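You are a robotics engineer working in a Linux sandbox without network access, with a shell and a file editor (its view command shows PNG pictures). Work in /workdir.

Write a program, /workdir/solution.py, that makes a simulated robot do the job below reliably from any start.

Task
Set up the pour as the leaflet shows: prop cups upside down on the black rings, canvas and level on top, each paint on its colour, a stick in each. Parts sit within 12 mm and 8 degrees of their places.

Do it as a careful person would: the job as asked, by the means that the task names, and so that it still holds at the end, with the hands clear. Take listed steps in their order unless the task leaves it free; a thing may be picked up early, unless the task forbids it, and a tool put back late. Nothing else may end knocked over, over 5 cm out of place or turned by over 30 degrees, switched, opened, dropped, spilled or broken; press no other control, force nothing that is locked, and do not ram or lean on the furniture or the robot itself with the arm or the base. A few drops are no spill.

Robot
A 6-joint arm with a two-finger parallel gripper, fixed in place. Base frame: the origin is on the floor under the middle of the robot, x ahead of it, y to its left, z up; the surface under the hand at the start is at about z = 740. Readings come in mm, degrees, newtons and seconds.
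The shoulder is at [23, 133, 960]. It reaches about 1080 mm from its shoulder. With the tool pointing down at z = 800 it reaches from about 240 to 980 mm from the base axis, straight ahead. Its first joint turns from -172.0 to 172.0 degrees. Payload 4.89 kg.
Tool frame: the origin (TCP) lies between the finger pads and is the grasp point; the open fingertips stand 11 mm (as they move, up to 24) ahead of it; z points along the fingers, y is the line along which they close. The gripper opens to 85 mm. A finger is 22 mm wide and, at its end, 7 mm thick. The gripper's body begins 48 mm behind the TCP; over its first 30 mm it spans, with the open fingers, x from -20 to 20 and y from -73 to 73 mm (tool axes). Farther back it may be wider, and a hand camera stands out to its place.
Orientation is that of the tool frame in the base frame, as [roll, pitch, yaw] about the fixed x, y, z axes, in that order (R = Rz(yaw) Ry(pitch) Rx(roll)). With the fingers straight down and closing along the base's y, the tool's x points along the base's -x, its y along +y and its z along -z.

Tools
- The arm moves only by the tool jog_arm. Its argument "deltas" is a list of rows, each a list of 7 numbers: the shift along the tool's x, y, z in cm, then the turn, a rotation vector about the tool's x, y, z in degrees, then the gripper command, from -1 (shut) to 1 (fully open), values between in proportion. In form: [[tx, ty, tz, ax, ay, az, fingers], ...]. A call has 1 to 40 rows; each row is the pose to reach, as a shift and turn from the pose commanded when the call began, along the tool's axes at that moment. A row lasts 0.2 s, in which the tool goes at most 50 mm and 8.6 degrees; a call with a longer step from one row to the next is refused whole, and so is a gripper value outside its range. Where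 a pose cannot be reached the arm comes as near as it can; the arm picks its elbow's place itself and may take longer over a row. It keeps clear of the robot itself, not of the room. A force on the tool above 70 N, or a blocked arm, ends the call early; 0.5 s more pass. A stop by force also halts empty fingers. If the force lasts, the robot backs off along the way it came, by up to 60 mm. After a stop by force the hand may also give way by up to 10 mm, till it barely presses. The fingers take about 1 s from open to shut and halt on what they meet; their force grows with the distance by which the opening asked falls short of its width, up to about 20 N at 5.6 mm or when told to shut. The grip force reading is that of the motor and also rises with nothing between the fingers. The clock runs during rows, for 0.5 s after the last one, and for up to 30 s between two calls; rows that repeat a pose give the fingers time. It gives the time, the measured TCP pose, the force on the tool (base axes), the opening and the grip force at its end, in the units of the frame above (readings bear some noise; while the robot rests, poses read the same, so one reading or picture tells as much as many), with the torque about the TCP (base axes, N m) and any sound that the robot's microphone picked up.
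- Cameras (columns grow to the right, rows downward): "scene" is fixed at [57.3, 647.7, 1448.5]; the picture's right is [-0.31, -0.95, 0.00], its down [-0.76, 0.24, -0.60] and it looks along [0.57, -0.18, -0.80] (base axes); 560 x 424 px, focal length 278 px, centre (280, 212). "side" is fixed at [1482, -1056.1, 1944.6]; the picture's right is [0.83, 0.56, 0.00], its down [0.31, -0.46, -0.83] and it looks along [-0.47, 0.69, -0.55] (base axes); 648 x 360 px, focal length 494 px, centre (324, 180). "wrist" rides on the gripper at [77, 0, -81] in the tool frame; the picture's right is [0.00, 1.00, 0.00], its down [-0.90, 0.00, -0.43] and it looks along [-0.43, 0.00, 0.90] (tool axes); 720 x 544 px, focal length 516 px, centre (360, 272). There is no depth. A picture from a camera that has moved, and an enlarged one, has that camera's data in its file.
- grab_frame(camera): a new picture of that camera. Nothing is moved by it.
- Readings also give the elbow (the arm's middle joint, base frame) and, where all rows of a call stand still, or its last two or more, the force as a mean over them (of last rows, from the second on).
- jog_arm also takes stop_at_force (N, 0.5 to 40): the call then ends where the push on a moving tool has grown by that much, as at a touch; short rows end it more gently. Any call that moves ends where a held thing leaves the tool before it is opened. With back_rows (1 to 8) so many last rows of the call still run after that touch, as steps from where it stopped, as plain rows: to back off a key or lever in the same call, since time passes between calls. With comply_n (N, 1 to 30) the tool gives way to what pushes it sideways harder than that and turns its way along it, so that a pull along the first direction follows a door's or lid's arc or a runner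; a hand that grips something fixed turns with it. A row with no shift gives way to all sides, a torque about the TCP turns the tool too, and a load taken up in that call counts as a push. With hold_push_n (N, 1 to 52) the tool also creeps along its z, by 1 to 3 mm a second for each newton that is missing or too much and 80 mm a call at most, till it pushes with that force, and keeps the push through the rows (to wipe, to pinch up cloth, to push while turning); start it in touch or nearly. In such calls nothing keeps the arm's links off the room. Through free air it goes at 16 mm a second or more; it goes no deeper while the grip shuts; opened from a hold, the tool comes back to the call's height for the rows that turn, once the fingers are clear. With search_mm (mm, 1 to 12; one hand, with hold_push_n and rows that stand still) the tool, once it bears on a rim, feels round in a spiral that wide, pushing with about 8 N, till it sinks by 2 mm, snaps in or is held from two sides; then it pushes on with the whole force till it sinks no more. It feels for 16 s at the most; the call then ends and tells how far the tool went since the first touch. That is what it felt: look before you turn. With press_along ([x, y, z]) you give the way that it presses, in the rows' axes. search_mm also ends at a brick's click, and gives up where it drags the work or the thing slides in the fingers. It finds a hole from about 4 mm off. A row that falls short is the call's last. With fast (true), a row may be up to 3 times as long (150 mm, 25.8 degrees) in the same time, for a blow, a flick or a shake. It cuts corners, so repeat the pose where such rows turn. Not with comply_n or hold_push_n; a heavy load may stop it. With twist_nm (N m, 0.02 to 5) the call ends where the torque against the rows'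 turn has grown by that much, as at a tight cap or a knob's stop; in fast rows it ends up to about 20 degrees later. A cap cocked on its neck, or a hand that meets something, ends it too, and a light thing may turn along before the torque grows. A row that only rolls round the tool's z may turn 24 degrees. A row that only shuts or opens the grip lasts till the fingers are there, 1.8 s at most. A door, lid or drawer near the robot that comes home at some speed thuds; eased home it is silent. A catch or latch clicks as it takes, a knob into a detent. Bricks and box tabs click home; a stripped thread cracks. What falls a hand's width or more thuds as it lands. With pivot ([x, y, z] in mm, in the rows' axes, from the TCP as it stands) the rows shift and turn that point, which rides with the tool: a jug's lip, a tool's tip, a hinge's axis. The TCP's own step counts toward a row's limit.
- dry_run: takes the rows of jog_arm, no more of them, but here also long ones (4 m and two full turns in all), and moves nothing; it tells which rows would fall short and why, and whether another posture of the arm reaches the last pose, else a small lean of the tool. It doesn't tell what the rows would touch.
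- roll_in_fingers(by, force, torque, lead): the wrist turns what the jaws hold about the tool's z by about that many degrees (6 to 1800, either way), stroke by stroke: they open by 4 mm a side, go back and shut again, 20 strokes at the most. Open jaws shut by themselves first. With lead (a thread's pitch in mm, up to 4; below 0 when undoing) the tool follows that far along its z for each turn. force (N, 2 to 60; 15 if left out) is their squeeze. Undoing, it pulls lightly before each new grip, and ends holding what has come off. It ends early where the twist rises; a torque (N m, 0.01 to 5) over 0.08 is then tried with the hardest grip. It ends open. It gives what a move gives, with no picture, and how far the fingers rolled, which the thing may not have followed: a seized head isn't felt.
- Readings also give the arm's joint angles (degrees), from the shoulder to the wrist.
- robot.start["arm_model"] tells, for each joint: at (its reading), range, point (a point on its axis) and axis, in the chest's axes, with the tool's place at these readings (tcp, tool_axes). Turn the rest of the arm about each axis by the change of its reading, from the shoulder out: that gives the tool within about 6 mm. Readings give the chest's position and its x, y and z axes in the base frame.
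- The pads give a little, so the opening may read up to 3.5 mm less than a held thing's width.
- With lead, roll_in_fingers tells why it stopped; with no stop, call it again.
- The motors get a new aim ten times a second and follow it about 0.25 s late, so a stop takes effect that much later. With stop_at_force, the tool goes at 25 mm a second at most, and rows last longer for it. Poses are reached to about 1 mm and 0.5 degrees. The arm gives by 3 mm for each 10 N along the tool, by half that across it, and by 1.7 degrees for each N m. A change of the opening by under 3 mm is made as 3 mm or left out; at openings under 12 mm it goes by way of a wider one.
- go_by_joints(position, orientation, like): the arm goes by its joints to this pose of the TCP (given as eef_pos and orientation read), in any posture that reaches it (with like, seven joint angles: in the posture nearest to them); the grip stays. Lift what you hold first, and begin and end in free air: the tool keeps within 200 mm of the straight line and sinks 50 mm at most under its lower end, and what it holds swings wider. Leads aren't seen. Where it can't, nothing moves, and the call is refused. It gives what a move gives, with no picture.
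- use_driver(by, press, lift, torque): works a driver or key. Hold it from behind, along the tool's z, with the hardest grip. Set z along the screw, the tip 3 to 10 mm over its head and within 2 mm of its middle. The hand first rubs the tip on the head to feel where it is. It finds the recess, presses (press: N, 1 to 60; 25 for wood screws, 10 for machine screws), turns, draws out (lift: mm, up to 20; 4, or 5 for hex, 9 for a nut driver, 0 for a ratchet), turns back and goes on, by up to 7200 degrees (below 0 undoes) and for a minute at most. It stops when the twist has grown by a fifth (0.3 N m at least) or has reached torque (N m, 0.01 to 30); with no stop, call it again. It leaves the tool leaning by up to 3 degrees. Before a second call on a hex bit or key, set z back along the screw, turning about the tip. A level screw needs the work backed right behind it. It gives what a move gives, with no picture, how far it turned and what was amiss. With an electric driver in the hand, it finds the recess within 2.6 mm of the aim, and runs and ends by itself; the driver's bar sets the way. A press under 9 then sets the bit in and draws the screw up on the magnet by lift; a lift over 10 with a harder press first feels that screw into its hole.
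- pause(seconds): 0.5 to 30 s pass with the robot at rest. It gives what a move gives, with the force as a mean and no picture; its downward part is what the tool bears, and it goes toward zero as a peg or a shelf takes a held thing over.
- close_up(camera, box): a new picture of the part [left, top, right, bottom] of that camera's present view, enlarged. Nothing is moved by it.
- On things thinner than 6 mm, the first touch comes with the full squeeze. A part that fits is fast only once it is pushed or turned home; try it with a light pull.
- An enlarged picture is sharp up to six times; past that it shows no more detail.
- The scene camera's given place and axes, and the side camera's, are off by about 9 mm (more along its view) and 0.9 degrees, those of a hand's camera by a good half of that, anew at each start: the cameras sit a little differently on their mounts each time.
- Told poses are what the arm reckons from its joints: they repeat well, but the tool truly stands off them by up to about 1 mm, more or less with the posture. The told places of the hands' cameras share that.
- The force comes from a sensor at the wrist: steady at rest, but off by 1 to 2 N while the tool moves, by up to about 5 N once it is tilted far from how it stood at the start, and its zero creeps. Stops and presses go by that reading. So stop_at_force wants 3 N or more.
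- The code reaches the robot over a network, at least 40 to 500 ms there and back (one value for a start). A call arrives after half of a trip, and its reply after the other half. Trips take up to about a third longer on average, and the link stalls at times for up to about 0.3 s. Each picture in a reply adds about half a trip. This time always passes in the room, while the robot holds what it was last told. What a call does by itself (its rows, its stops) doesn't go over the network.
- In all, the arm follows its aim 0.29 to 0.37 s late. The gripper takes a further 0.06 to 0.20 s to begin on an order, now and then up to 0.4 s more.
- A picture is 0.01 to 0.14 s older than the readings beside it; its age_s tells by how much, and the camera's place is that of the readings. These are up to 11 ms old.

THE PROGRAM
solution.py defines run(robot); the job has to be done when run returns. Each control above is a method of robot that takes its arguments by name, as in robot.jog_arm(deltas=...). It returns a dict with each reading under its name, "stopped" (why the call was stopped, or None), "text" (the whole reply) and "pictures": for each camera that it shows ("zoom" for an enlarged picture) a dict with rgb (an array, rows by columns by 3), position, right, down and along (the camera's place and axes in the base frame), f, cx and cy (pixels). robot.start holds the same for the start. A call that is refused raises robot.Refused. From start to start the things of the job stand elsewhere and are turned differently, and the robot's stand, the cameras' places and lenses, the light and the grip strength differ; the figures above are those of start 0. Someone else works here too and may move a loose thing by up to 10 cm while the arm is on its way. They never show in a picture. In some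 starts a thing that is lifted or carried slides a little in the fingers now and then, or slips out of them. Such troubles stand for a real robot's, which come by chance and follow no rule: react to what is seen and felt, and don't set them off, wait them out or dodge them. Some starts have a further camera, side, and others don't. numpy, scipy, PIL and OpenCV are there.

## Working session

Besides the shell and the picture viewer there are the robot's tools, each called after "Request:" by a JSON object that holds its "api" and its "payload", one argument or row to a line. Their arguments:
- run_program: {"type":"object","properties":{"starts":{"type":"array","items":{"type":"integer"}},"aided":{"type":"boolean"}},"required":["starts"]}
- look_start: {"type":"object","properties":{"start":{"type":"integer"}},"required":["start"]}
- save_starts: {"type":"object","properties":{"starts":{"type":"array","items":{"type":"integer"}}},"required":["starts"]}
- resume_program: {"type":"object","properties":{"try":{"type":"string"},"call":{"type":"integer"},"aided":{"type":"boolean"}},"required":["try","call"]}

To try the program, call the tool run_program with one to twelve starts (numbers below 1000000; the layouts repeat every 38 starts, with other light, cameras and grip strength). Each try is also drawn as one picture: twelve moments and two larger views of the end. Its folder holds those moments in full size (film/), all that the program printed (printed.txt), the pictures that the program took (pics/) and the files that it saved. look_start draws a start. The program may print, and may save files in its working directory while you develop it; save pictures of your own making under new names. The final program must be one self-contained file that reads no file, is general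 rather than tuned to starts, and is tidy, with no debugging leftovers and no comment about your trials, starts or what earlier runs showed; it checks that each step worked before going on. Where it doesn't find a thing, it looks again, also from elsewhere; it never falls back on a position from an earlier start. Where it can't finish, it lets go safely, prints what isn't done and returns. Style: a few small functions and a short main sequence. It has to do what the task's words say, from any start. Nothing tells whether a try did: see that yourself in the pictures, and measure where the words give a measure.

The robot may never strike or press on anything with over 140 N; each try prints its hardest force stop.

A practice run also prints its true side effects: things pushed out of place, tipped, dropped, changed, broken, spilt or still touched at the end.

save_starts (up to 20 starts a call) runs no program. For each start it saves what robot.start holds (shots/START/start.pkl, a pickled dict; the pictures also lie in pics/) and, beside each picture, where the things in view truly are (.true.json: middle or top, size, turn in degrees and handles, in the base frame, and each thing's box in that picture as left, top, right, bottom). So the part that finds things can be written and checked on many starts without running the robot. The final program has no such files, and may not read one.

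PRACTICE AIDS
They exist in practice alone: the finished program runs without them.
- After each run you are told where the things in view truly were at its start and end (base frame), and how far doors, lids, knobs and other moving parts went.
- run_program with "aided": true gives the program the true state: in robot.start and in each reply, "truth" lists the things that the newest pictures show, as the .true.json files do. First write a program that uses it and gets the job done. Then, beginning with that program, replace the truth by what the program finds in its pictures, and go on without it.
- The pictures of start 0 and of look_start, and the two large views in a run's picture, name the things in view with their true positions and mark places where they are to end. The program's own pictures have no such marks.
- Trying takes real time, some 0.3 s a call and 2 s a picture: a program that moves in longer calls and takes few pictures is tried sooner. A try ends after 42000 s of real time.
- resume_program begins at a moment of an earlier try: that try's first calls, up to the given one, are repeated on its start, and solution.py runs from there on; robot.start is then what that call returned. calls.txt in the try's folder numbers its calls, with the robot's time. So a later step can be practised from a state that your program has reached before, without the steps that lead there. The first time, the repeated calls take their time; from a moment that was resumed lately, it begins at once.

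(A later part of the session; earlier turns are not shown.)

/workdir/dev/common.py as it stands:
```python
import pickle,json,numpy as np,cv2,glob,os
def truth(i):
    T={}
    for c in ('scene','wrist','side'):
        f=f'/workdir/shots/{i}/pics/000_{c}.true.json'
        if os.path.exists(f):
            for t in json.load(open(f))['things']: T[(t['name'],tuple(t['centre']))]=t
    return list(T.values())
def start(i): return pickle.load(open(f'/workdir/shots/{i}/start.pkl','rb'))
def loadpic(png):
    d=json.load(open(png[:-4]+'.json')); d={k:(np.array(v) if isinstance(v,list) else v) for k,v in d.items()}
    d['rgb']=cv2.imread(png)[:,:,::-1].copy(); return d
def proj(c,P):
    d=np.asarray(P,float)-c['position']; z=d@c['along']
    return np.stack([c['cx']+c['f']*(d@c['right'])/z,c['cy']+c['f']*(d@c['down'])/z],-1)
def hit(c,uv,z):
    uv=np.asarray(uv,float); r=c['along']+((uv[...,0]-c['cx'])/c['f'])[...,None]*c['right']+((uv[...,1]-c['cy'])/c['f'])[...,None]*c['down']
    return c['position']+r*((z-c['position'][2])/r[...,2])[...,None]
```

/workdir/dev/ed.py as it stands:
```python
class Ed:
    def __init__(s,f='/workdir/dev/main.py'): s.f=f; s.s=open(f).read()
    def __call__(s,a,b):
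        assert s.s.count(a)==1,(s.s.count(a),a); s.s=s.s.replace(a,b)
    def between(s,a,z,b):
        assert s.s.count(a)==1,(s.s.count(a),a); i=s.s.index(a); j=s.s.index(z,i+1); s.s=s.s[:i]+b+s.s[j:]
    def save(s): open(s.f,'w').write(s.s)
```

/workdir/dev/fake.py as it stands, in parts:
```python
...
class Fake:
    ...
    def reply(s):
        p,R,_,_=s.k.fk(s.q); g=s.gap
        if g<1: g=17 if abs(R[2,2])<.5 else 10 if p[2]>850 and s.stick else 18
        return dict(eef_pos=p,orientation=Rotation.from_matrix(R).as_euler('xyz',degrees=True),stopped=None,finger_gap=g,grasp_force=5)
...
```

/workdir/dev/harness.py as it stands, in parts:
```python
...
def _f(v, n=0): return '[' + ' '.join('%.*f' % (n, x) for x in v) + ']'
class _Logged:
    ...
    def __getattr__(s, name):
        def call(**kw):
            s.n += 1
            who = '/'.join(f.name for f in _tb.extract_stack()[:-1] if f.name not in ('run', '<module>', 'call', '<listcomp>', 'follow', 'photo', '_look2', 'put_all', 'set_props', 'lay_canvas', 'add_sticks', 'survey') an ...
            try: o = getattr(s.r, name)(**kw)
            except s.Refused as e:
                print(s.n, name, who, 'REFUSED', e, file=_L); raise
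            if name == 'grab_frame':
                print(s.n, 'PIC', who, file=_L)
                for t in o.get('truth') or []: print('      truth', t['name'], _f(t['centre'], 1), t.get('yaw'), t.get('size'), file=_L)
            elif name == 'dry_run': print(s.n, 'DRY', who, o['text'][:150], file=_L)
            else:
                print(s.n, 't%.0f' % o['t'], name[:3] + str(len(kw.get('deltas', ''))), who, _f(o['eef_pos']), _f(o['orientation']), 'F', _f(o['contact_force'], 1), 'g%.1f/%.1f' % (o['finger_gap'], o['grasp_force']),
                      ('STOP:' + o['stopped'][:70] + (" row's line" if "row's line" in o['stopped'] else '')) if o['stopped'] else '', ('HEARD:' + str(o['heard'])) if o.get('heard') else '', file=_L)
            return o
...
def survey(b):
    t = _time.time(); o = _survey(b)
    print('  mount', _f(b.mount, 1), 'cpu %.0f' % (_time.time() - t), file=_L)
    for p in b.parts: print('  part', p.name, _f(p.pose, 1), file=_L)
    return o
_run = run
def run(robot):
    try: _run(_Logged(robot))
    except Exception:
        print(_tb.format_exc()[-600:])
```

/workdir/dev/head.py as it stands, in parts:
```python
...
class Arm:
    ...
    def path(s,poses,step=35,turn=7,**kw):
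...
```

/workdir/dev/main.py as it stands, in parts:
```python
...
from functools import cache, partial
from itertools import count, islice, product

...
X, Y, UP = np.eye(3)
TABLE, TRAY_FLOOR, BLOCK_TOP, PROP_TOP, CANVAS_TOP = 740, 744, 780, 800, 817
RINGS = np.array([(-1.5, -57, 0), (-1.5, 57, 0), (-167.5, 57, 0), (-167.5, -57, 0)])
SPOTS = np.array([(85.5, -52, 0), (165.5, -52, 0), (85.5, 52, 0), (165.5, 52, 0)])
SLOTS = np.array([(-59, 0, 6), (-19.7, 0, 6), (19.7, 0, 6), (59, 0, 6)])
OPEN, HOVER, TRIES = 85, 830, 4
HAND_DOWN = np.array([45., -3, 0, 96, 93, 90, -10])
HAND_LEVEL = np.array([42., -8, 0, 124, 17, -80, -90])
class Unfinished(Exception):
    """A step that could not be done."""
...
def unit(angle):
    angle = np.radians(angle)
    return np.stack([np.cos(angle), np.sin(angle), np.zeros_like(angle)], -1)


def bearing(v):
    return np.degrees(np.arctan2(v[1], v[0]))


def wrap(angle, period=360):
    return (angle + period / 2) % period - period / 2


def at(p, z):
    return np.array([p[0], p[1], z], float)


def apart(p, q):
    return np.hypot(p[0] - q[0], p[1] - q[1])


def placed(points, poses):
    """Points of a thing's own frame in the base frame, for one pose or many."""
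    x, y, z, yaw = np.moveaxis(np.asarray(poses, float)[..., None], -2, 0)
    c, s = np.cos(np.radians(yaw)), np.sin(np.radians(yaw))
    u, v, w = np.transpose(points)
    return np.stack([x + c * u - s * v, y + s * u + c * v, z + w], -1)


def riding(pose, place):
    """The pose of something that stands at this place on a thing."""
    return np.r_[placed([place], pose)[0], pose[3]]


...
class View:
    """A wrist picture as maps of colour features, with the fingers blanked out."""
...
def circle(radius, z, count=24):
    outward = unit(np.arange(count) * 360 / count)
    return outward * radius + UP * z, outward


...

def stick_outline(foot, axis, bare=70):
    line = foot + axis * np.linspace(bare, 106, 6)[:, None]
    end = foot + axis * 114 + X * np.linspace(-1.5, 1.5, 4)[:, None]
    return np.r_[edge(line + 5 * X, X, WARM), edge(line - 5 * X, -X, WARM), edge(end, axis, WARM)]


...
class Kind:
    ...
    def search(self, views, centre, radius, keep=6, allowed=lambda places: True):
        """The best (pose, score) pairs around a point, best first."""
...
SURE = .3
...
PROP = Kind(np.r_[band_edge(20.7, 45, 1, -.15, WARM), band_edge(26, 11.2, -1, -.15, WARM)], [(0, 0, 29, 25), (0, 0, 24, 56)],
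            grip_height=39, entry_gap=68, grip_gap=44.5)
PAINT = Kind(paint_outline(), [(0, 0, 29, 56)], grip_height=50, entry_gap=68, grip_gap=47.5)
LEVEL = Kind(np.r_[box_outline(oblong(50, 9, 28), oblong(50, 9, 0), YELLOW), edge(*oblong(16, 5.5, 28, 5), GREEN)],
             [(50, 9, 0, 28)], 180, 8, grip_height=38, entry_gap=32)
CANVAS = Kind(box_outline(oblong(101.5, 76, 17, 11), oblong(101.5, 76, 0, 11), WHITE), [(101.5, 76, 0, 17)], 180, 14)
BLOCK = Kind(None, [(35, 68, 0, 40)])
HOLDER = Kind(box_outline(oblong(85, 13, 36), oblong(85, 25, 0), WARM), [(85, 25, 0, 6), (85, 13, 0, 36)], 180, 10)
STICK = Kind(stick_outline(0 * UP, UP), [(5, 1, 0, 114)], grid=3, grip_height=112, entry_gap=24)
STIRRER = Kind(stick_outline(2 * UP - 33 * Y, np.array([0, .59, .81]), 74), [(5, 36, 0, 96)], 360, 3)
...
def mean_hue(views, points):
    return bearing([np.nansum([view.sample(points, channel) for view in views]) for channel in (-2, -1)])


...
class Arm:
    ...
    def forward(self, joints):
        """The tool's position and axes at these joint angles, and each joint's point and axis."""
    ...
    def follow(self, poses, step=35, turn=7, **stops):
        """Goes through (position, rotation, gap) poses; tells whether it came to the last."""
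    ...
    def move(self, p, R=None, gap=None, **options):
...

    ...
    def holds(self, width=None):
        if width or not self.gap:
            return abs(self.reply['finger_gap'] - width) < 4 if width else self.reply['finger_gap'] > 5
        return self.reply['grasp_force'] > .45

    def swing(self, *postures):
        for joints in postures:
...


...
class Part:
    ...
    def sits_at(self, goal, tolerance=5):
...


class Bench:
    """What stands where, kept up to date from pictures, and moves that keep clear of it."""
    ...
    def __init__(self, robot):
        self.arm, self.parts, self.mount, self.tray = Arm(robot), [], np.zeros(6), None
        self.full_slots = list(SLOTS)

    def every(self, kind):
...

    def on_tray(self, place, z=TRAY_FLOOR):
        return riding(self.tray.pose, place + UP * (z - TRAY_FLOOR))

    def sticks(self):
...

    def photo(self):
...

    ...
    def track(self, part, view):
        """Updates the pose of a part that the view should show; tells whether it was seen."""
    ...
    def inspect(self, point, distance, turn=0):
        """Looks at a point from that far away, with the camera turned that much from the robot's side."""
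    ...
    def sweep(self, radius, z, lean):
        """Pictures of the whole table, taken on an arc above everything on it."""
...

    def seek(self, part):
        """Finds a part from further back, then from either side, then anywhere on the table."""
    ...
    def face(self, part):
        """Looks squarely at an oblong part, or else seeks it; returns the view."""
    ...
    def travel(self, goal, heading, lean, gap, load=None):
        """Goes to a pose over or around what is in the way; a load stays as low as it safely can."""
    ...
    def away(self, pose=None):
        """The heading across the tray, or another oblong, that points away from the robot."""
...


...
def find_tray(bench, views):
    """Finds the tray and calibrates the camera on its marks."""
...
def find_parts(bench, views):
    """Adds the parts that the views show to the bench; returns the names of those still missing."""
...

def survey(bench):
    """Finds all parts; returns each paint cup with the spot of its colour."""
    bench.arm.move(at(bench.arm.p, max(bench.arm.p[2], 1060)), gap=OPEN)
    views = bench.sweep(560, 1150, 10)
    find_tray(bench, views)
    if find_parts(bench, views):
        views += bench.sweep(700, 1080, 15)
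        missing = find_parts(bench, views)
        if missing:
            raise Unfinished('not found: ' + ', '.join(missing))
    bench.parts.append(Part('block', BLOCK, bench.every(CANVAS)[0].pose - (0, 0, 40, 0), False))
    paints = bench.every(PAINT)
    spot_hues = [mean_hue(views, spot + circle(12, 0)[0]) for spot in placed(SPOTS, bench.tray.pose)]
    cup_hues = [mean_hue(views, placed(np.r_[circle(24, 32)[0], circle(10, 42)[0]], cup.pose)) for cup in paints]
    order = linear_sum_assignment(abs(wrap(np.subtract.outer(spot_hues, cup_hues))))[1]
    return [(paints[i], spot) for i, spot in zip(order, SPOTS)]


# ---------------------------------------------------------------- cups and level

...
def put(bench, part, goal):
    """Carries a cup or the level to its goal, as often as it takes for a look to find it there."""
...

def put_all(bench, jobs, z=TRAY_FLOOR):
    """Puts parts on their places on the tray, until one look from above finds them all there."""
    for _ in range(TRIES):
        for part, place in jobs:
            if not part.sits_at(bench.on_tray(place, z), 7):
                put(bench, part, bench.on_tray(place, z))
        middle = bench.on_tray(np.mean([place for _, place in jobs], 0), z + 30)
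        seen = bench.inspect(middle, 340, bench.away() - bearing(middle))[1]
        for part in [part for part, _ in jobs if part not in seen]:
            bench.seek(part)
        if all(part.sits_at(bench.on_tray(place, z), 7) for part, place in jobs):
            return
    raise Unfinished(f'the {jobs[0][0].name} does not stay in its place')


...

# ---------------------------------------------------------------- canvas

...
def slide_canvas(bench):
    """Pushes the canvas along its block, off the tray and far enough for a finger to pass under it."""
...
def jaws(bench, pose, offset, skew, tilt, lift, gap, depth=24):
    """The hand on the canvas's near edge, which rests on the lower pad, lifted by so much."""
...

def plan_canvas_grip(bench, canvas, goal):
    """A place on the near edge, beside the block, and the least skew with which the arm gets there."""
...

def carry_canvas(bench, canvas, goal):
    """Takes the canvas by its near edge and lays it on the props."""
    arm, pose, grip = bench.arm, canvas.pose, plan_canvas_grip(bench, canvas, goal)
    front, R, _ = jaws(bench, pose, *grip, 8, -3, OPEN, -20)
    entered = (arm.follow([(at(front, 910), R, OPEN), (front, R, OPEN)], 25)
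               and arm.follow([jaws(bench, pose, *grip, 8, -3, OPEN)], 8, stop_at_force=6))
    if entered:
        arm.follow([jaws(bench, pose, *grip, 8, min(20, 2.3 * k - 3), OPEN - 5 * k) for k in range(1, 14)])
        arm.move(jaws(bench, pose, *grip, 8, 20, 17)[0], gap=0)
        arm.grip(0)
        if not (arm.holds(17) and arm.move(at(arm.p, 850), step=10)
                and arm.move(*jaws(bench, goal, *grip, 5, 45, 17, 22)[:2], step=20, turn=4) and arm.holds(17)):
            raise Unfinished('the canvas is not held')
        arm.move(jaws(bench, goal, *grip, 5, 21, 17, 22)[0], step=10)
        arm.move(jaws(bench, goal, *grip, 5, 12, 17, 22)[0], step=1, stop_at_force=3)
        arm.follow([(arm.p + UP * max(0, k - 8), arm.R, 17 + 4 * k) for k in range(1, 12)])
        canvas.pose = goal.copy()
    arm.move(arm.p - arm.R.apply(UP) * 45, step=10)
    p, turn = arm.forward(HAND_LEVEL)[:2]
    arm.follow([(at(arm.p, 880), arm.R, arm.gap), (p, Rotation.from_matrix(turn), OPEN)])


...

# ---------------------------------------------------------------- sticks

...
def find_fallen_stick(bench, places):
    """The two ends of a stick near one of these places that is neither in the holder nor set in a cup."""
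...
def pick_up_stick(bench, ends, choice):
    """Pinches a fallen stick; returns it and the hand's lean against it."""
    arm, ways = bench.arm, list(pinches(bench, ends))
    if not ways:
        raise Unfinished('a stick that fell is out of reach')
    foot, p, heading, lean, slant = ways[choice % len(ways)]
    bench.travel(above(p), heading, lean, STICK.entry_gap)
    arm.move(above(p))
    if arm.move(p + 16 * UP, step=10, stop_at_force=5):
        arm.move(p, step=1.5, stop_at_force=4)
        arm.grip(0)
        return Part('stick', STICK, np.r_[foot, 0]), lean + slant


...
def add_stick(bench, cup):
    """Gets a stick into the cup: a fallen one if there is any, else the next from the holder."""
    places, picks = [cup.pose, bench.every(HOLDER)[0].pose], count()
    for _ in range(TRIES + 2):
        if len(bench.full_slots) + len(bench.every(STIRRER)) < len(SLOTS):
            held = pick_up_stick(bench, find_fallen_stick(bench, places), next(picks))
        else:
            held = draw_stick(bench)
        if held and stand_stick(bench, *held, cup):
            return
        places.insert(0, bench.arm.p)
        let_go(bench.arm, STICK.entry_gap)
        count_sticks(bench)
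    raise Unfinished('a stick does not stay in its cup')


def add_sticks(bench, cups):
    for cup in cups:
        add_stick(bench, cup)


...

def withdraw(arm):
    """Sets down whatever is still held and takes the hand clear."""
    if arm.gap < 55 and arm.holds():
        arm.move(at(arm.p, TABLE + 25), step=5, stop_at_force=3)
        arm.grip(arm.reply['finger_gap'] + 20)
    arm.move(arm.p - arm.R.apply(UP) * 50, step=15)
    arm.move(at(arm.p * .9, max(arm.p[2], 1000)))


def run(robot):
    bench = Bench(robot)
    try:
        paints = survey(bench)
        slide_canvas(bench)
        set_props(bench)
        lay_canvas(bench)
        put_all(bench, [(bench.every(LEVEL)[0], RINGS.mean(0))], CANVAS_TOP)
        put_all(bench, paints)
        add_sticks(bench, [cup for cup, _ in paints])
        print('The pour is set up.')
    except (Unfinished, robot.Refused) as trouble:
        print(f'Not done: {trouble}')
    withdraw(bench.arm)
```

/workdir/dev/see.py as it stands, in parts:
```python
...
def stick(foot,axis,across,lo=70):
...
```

```bash
cd /workdir && cat runs/02[4-9]*/log.txt | grep -o -E " g[0-4]\.[0-9]/" | sort | uniq -c; cp dev/main.py dev/main_v029.py; python - <<'E'
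import sys; sys.path.insert(0,'dev')
from ed import Ed
rep=Ed()
rep("from itertools import count, islice, product","from itertools import islice, product")
rep("def stick_outline(foot, axis, bare=70):","def stick_outline(foot, axis, bare):")
rep("stick_outline(0 * UP, UP), [(5","stick_outline(0 * UP, UP, 55), [(5")
rep("""        if width or not self.gap:
            return abs(self.reply['finger_gap'] - width) < 4 if width else self.reply['finger_gap'] > 5
        return self.reply['grasp_force'] > .45
""","""        if width:
            return abs(self.reply['finger_gap'] - width) < 4
        return self.reply['grasp_force'] > .45 if self.gap else self.reply['finger_gap'] > 1.2
""")
rep("""        self.full_slots = list(SLOTS)
""","""        self.places, self.full_slots = {}, list(SLOTS)
""")
rep("""    def on_tray(self, place, z=TRAY_FLOOR):
        return riding(self.tray.pose, place + UP * (z - TRAY_FLOOR))
""","""    def goal(self, part):
        return riding(self.tray.pose, self.places[part])
""")
rep.between("def survey(bench):","# ---------------------------------------------------------------- cups and level",'''def assign_places(bench, views):
    """Each paint gets the spot of its colour; the nearest props, needing the least lean, get the tightest rings."""
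    (canvas,), (level,), paints = bench.every(CANVAS), bench.every(LEVEL), bench.every(PAINT)
    props = sorted(bench.every(PROP), key=lambda prop: np.hypot(*prop.pose[:2]))
    rings = sorted(RINGS, key=lambda ring: apart(riding(bench.tray.pose, ring), canvas.pose))
    spot_hues = [mean_hue(views, spot + circle(12, 0)[0]) for spot in placed(SPOTS, bench.tray.pose)]
    cup_hues = [mean_hue(views, placed(np.r_[circle(24, 32)[0], circle(10, 42)[0]], cup.pose)) for cup in paints]
    order = linear_sum_assignment(abs(wrap(np.subtract.outer(spot_hues, cup_hues))))[1]
    bench.places = {**dict(zip(props, rings)), canvas: at(RINGS.mean(0), PROP_TOP - TRAY_FLOOR),
                    level: at(RINGS.mean(0), CANVAS_TOP - TRAY_FLOOR), **{paints[i]: spot for i, spot in zip(order, SPOTS)}}


def survey(bench):
    """Finds all parts and where each of them belongs."""
    bench.arm.move(at(bench.arm.p, max(bench.arm.p[2], 1060)), gap=OPEN)
    views = bench.sweep(560, 1150, 10)
    find_tray(bench, views)
    if find_parts(bench, views):
        views += bench.sweep(700, 1080, 15)
        missing = find_parts(bench, views)
        if missing:
            raise Unfinished(f"there is no sight of the {', '.join(missing)}")
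    bench.parts.append(Part('block', BLOCK, bench.every(CANVAS)[0].pose - (0, 0, 40, 0), False))
    assign_places(bench, views)


''')
rep.between("def put_all(bench, jobs, z=TRAY_FLOOR):","# ---------------------------------------------------------------- canvas",'''def misplaced(bench, parts, tolerance):
    """Looks at the places of these parts from above; returns the parts that are not there."""
    middle = np.mean([bench.goal(part)[:3] for part in parts], 0) + 30 * UP
    view, seen = bench.inspect(middle, 340, bench.away() - bearing(middle))
    for part in parts:
        if part not in seen and not bench.track(part, view):
            bench.seek(part)
    return [part for part in parts if not part.sits_at(bench.goal(part), tolerance)]


def put_all(bench, kind):
    """Puts the parts of a kind in their places, until one look finds them all there."""
    parts = left = [part for part in bench.places if part.kind is kind]
    for _ in range(TRIES):
        for part in left:
            put(bench, part, bench.goal(part))
        left = misplaced(bench, parts, 7)
        if not left:
            return
    raise Unfinished(f'the {left[0].name} does not stay in its place')


''')
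rep.between("def carry_canvas(bench, canvas, goal):","# ---------------------------------------------------------------- sticks",'''def take_canvas(bench, pose, grip):
    """Slides the hand over the canvas's near edge and shuts it while rising; tells whether the canvas is held."""
    arm, (front, R, _) = bench.arm, jaws(bench, pose, *grip, 8, -3, OPEN, -20)
    if not (arm.follow([(at(front, 910), R, OPEN), (front, R, OPEN)], 25)
            and arm.follow([jaws(bench, pose, *grip, 8, -3, OPEN)], 8, stop_at_force=6)):
        return False
    arm.follow([jaws(bench, pose, *grip, 8, min(20, 2.3 * k - 3), OPEN - 5 * k) for k in range(1, 14)])
    arm.move(jaws(bench, pose, *grip, 8, 20, 17)[0], gap=0)
    arm.grip(0)
    return arm.holds(17)


def carry_canvas(bench, canvas, goal):
    """Lays the canvas on the props with a level hand, and backs out."""
    arm, grip = bench.arm, plan_canvas_grip(bench, canvas, goal)
    if take_canvas(bench, canvas.pose, grip):
        over_props, R, _ = jaws(bench, goal, *grip, 5, 45, 17, 22)
        if arm.move(at(arm.p, 850), step=10) and arm.move(over_props, R, step=20, turn=4) and arm.holds():
            arm.move(over_props - 24 * UP, step=10)
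            arm.move(over_props - 33 * UP, step=1, stop_at_force=3)
        elif arm.holds():
            raise Unfinished('the way is blocked')
        canvas.pose = min(canvas.pose, goal.copy(), key=lambda pose: apart(pose, arm.p))
    if not arm.gap:
        arm.follow([(arm.p + UP * max(0, k - 8), arm.R, 17 + 4 * k) for k in range(1, 12)])
    arm.move(arm.p - arm.R.apply(UP) * 45, step=10)
    p, turn = arm.forward(HAND_LEVEL)[:2]
    arm.follow([(at(arm.p, 880), arm.R, arm.gap), (p, Rotation.from_matrix(turn), OPEN)])


def lay_canvas(bench):
    arm, canvas, halfway = bench.arm, bench.every(CANVAS)[0], .6 * HAND_DOWN + .4 * HAND_LEVEL
    for _ in range(TRIES):
        if canvas.pose[2] == BLOCK_TOP:
            slide_canvas(bench)
        for hidden in bench.every(PROP) + [bench.tray]:
            hidden.tracked = False
        bench.travel(at(unit(55) * 520, 1120), 55, 0, OPEN)
        arm.swing(halfway, HAND_LEVEL)
        carry_canvas(bench, canvas, bench.goal(canvas))
        arm.swing(halfway, HAND_DOWN)
        bench.face(canvas)
        if canvas.sits_at(bench.goal(canvas), 7):
            canvas.tracked = False
            return
    raise Unfinished('the canvas does not lie square on the props')


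''')
rep('''    """Pinches a fallen stick; returns it and the hand's lean against it."""''','''    """Pinches a fallen stick; returns it and the hand's lean against it, if it is held."""''')
rep("""        arm.move(p, step=1.5, stop_at_force=4)
        arm.grip(0)
        return Part('stick', STICK, np.r_[foot, 0]), lean + slant
""","""        for gap in (15, 7, 0):
            arm.move(p, step=1.5, stop_at_force=4)
            arm.grip(gap)
        if arm.holds():
            return Part('stick', STICK, np.r_[foot, 0]), lean + slant
""")
rep("""    places, picks = [cup.pose, bench.every(HOLDER)[0].pose], count()
    for _ in range(TRIES + 2):
""","""    places = [cup.pose, bench.every(HOLDER)[0].pose]
    for attempt in range(TRIES + 2):
""")
rep("find_fallen_stick(bench, places), next(picks))","find_fallen_stick(bench, places), attempt - 1)")
rep.between("def add_sticks(bench, cups):","def withdraw(arm):",'''def add_sticks(bench):
    for cup in [part for part in bench.places if part.kind is PAINT]:
        add_stick(bench, cup)


# ---------------------------------------------------------------- the job

def look_over(bench):
    """A last look at the canvas and the level, and at the paints with their sticks."""
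    wrong = misplaced(bench, bench.every(CANVAS) + bench.every(LEVEL), 11) + misplaced(bench, bench.every(PAINT), 11)
    view = bench.photo()
    wrong += [stick for stick in bench.every(STIRRER) if STIRRER.search([view], stick.pose, 6, 1)[0][1] < SURE]
    if wrong:
        raise Unfinished(f"these are out of place: {', '.join(part.name for part in wrong)}")


''')
i=rep.s.index("def run(robot):")
rep.s=rep.s[:i]+'''STEPS = {'finding the parts': survey,
         'making room at the rings': slide_canvas,
         'props on the rings': partial(put_all, kind=PROP),
         'canvas on the props': lay_canvas,
         'level on the canvas': partial(put_all, kind=LEVEL),
         'paints on their colours': partial(put_all, kind=PAINT),
         'a stick in each paint': add_sticks,
         'last look': look_over}


def run(robot):
    bench, to_do = Bench(robot), list(STEPS)
    try:
        for name, step in STEPS.items():
            step(bench)
            to_do.remove(name)
        print('The pour is set up.')
    except (Unfinished, robot.Refused) as trouble:
        print(f"Stopped because {trouble}. Not done: {'; '.join(to_do)}.")
    withdraw(bench.arm)
'''
rep.save()
h=Ed('/workdir/dev/harness.py')
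h("""    for p in b.parts: print('  part', p.name, _f(p.pose, 1), file=_L)
    return o
""","""    for p in b.parts: print('  part', p.name, _f(p.pose, 1), file=_L)
    return o
STEPS['finding the parts'] = survey
_lo = look_over
def look_over(b):
    try: _lo(b)
    finally:
        v = View(b.arm.robot.last['pictures']['wrist'], 85, b.mount)
        print('  FINAL stirrers', _f([STIRRER.search([v], s.pose, 6, 1)[0][1] for s in b.every(STIRRER)], 2), 'off', _f([apart(p.pose, b.goal(p)) for p in b.places], 1), file=_L)
STEPS['last look'] = look_over
""")
h("""            if name == 'grab_frame':
""","""            if name == 'grab_frame':
                s.last = o
""")
h.save()
E
cat dev/fake.py; cat dev/build.sh
```

```text
    117  g0.0/
      7  g2.0/
import sys,pickle,time,traceback; sys.path.insert(0,'/workdir/dev')
import numpy as np, main as M
from main import *
from base import Kin
from common import truth,start
np.set_printoptions(precision=0,suppress=True,linewidth=200)
K6=[0,1,3,4,5,6]
class Fake:
    class Refused(Exception): pass
    def __init__(s,i):
        s.start=start(i); s.k=Kin(s.start); s.q=np.array(s.start['joint angles'])[K6]; s.gap=85; s.notes=[]; s.rows=0; s.spare=np.full(6,999.)
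    def reply(s):
        p,R,_,_=s.k.fk(s.q); g=s.gap
        if g<1: g=17 if abs(R[2,2])<.5 else 10 if p[2]>850 and s.stick else 18
        return dict(eef_pos=p,orientation=Rotation.from_matrix(R).as_euler('xyz',degrees=True),stopped=None,finger_gap=g,grasp_force=5)
    stick=False
    def jog_arm(s,deltas,**kw):
        p0,R0,_,_=s.k.fk(s.q); last=np.zeros(7); assert len(deltas)<=40
        for d in np.array(deltas):
            assert np.linalg.norm(d[:3]-last[:3])<5 and (Rotation.from_rotvec(last[3:6],degrees=True).inv()*Rotation.from_rotvec(d[3:6],degrees=True)).magnitude()<np.radians(8.6); last=d
            p=p0+R0@d[:3]*10; R=R0@Rotation.from_rotvec(d[3:6],degrees=True).as_matrix(); q=s.k.ik(p,R,s.q); s.gap=(d[6]+1)*42.5; s.rows+=1
            if q is None or (q<s.k.range[:,0]).any() or (q>s.k.range[:,1]).any():
                s.notes.append(('short',[f.name for f in traceback.extract_stack()[-5:-2]],p,q)); break
            s.spare=np.minimum(s.spare,np.minimum(q-s.k.range[:,0],s.k.range[:,1]-q)); s.q=q
        return s.reply()
    def dry_run(s,deltas): return dict(text='ok')
    def pause(s,seconds): return s.reply()
    def go_by_joints(s,position,orientation,like): s.q=np.array(like)[K6]; return s.reply()
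def one(i):
    r=Fake(i); T=truth(i); L=[]
    def survey(b):
        b.sweep(560,1150,10)
        for key,name,kind,z in (('tray','tray',TRAY,744),('blank','canvas',CANVAS,780),('prop','prop',PROP,740),('banded','paint',PAINT,740),('level','level',LEVEL,740),('holder','holder',HOLDER,740),('leaflet','leaflet',LEAFLET,740)):
            for t in T:
                if key in t['name']: b.parts.append(Part(name,kind,np.array([*t['centre'][:2],z,t['yaw']])))
        b.tray=b.parts[0]
        for turn in (80,-80):
            h=b.away()+turn; b.travel(at(b.tray.pose[:3]-unit(h)*110,1060),h,0,OPEN)
        b.parts.append(Part('block',BLOCK,b.every(CANVAS)[0].pose-(0,0,40,0),False))
        c=b.every(CANVAS)[0]; c.pose[:3]+=22*unit(b.away(c.pose)+90)
        if not b.every(HOLDER):
            st=[t for t in T if 'stir' in t['name']]
            b.parts.append(Part('holder',HOLDER,np.r_[np.mean([t['centre'][:2] for t in st],0),740,st[0]['yaw']] if st else np.array([800,300,740,-45.])))
        return list(zip(b.every(PAINT),SPOTS))
    M.survey=survey; Bench.photo=lambda s:None; Bench.track=lambda *a:True
    def search(k,v,c,*a): r.stick=True; return [(c.copy(),1)]
    Kind.search=search
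    st=M.plan_grip; tr=Bench.travel; jw=M.jaws
    def stance(b,part,goal):
        h,h2,l=st(b,part,goal)
        if abs(l)>8 and not part.sits_at(goal): L.append('%s:%d>%d/%d'%(part.name[:3],wrap(h-bearing(part.pose)),wrap(h2-bearing(goal)),l))
        return h,h2,l
    sk=[]
    def jaws(b,pose,off,skew,*a): sk.append(skew); return jw(b,pose,off,skew,*a)
    M.plan_grip=stance; M.jaws=jaws; t0=time.time()
    print(i,end=' '); M.run(r); M.plan_grip=st; M.jaws=jw
    print('   %.0fs rows'%(time.time()-t0),r.rows,'skew',sk[-1:],'spare',r.spare,' '.join(dict.fromkeys(L)),r.notes[:2] or '',flush=True)
for i in map(int,sys.argv[1:]): one(i)
cd /workdir; cat dev/main.py dev/harness.py > solution.py; python -c "import solution" && rm -f log.txt
```

```bash
cd /workdir && bash dev/build.sh && python -m pyflakes dev/main.py 2>/dev/null; awk 'length>130' dev/main.py | wc -l
```

```text
0
```

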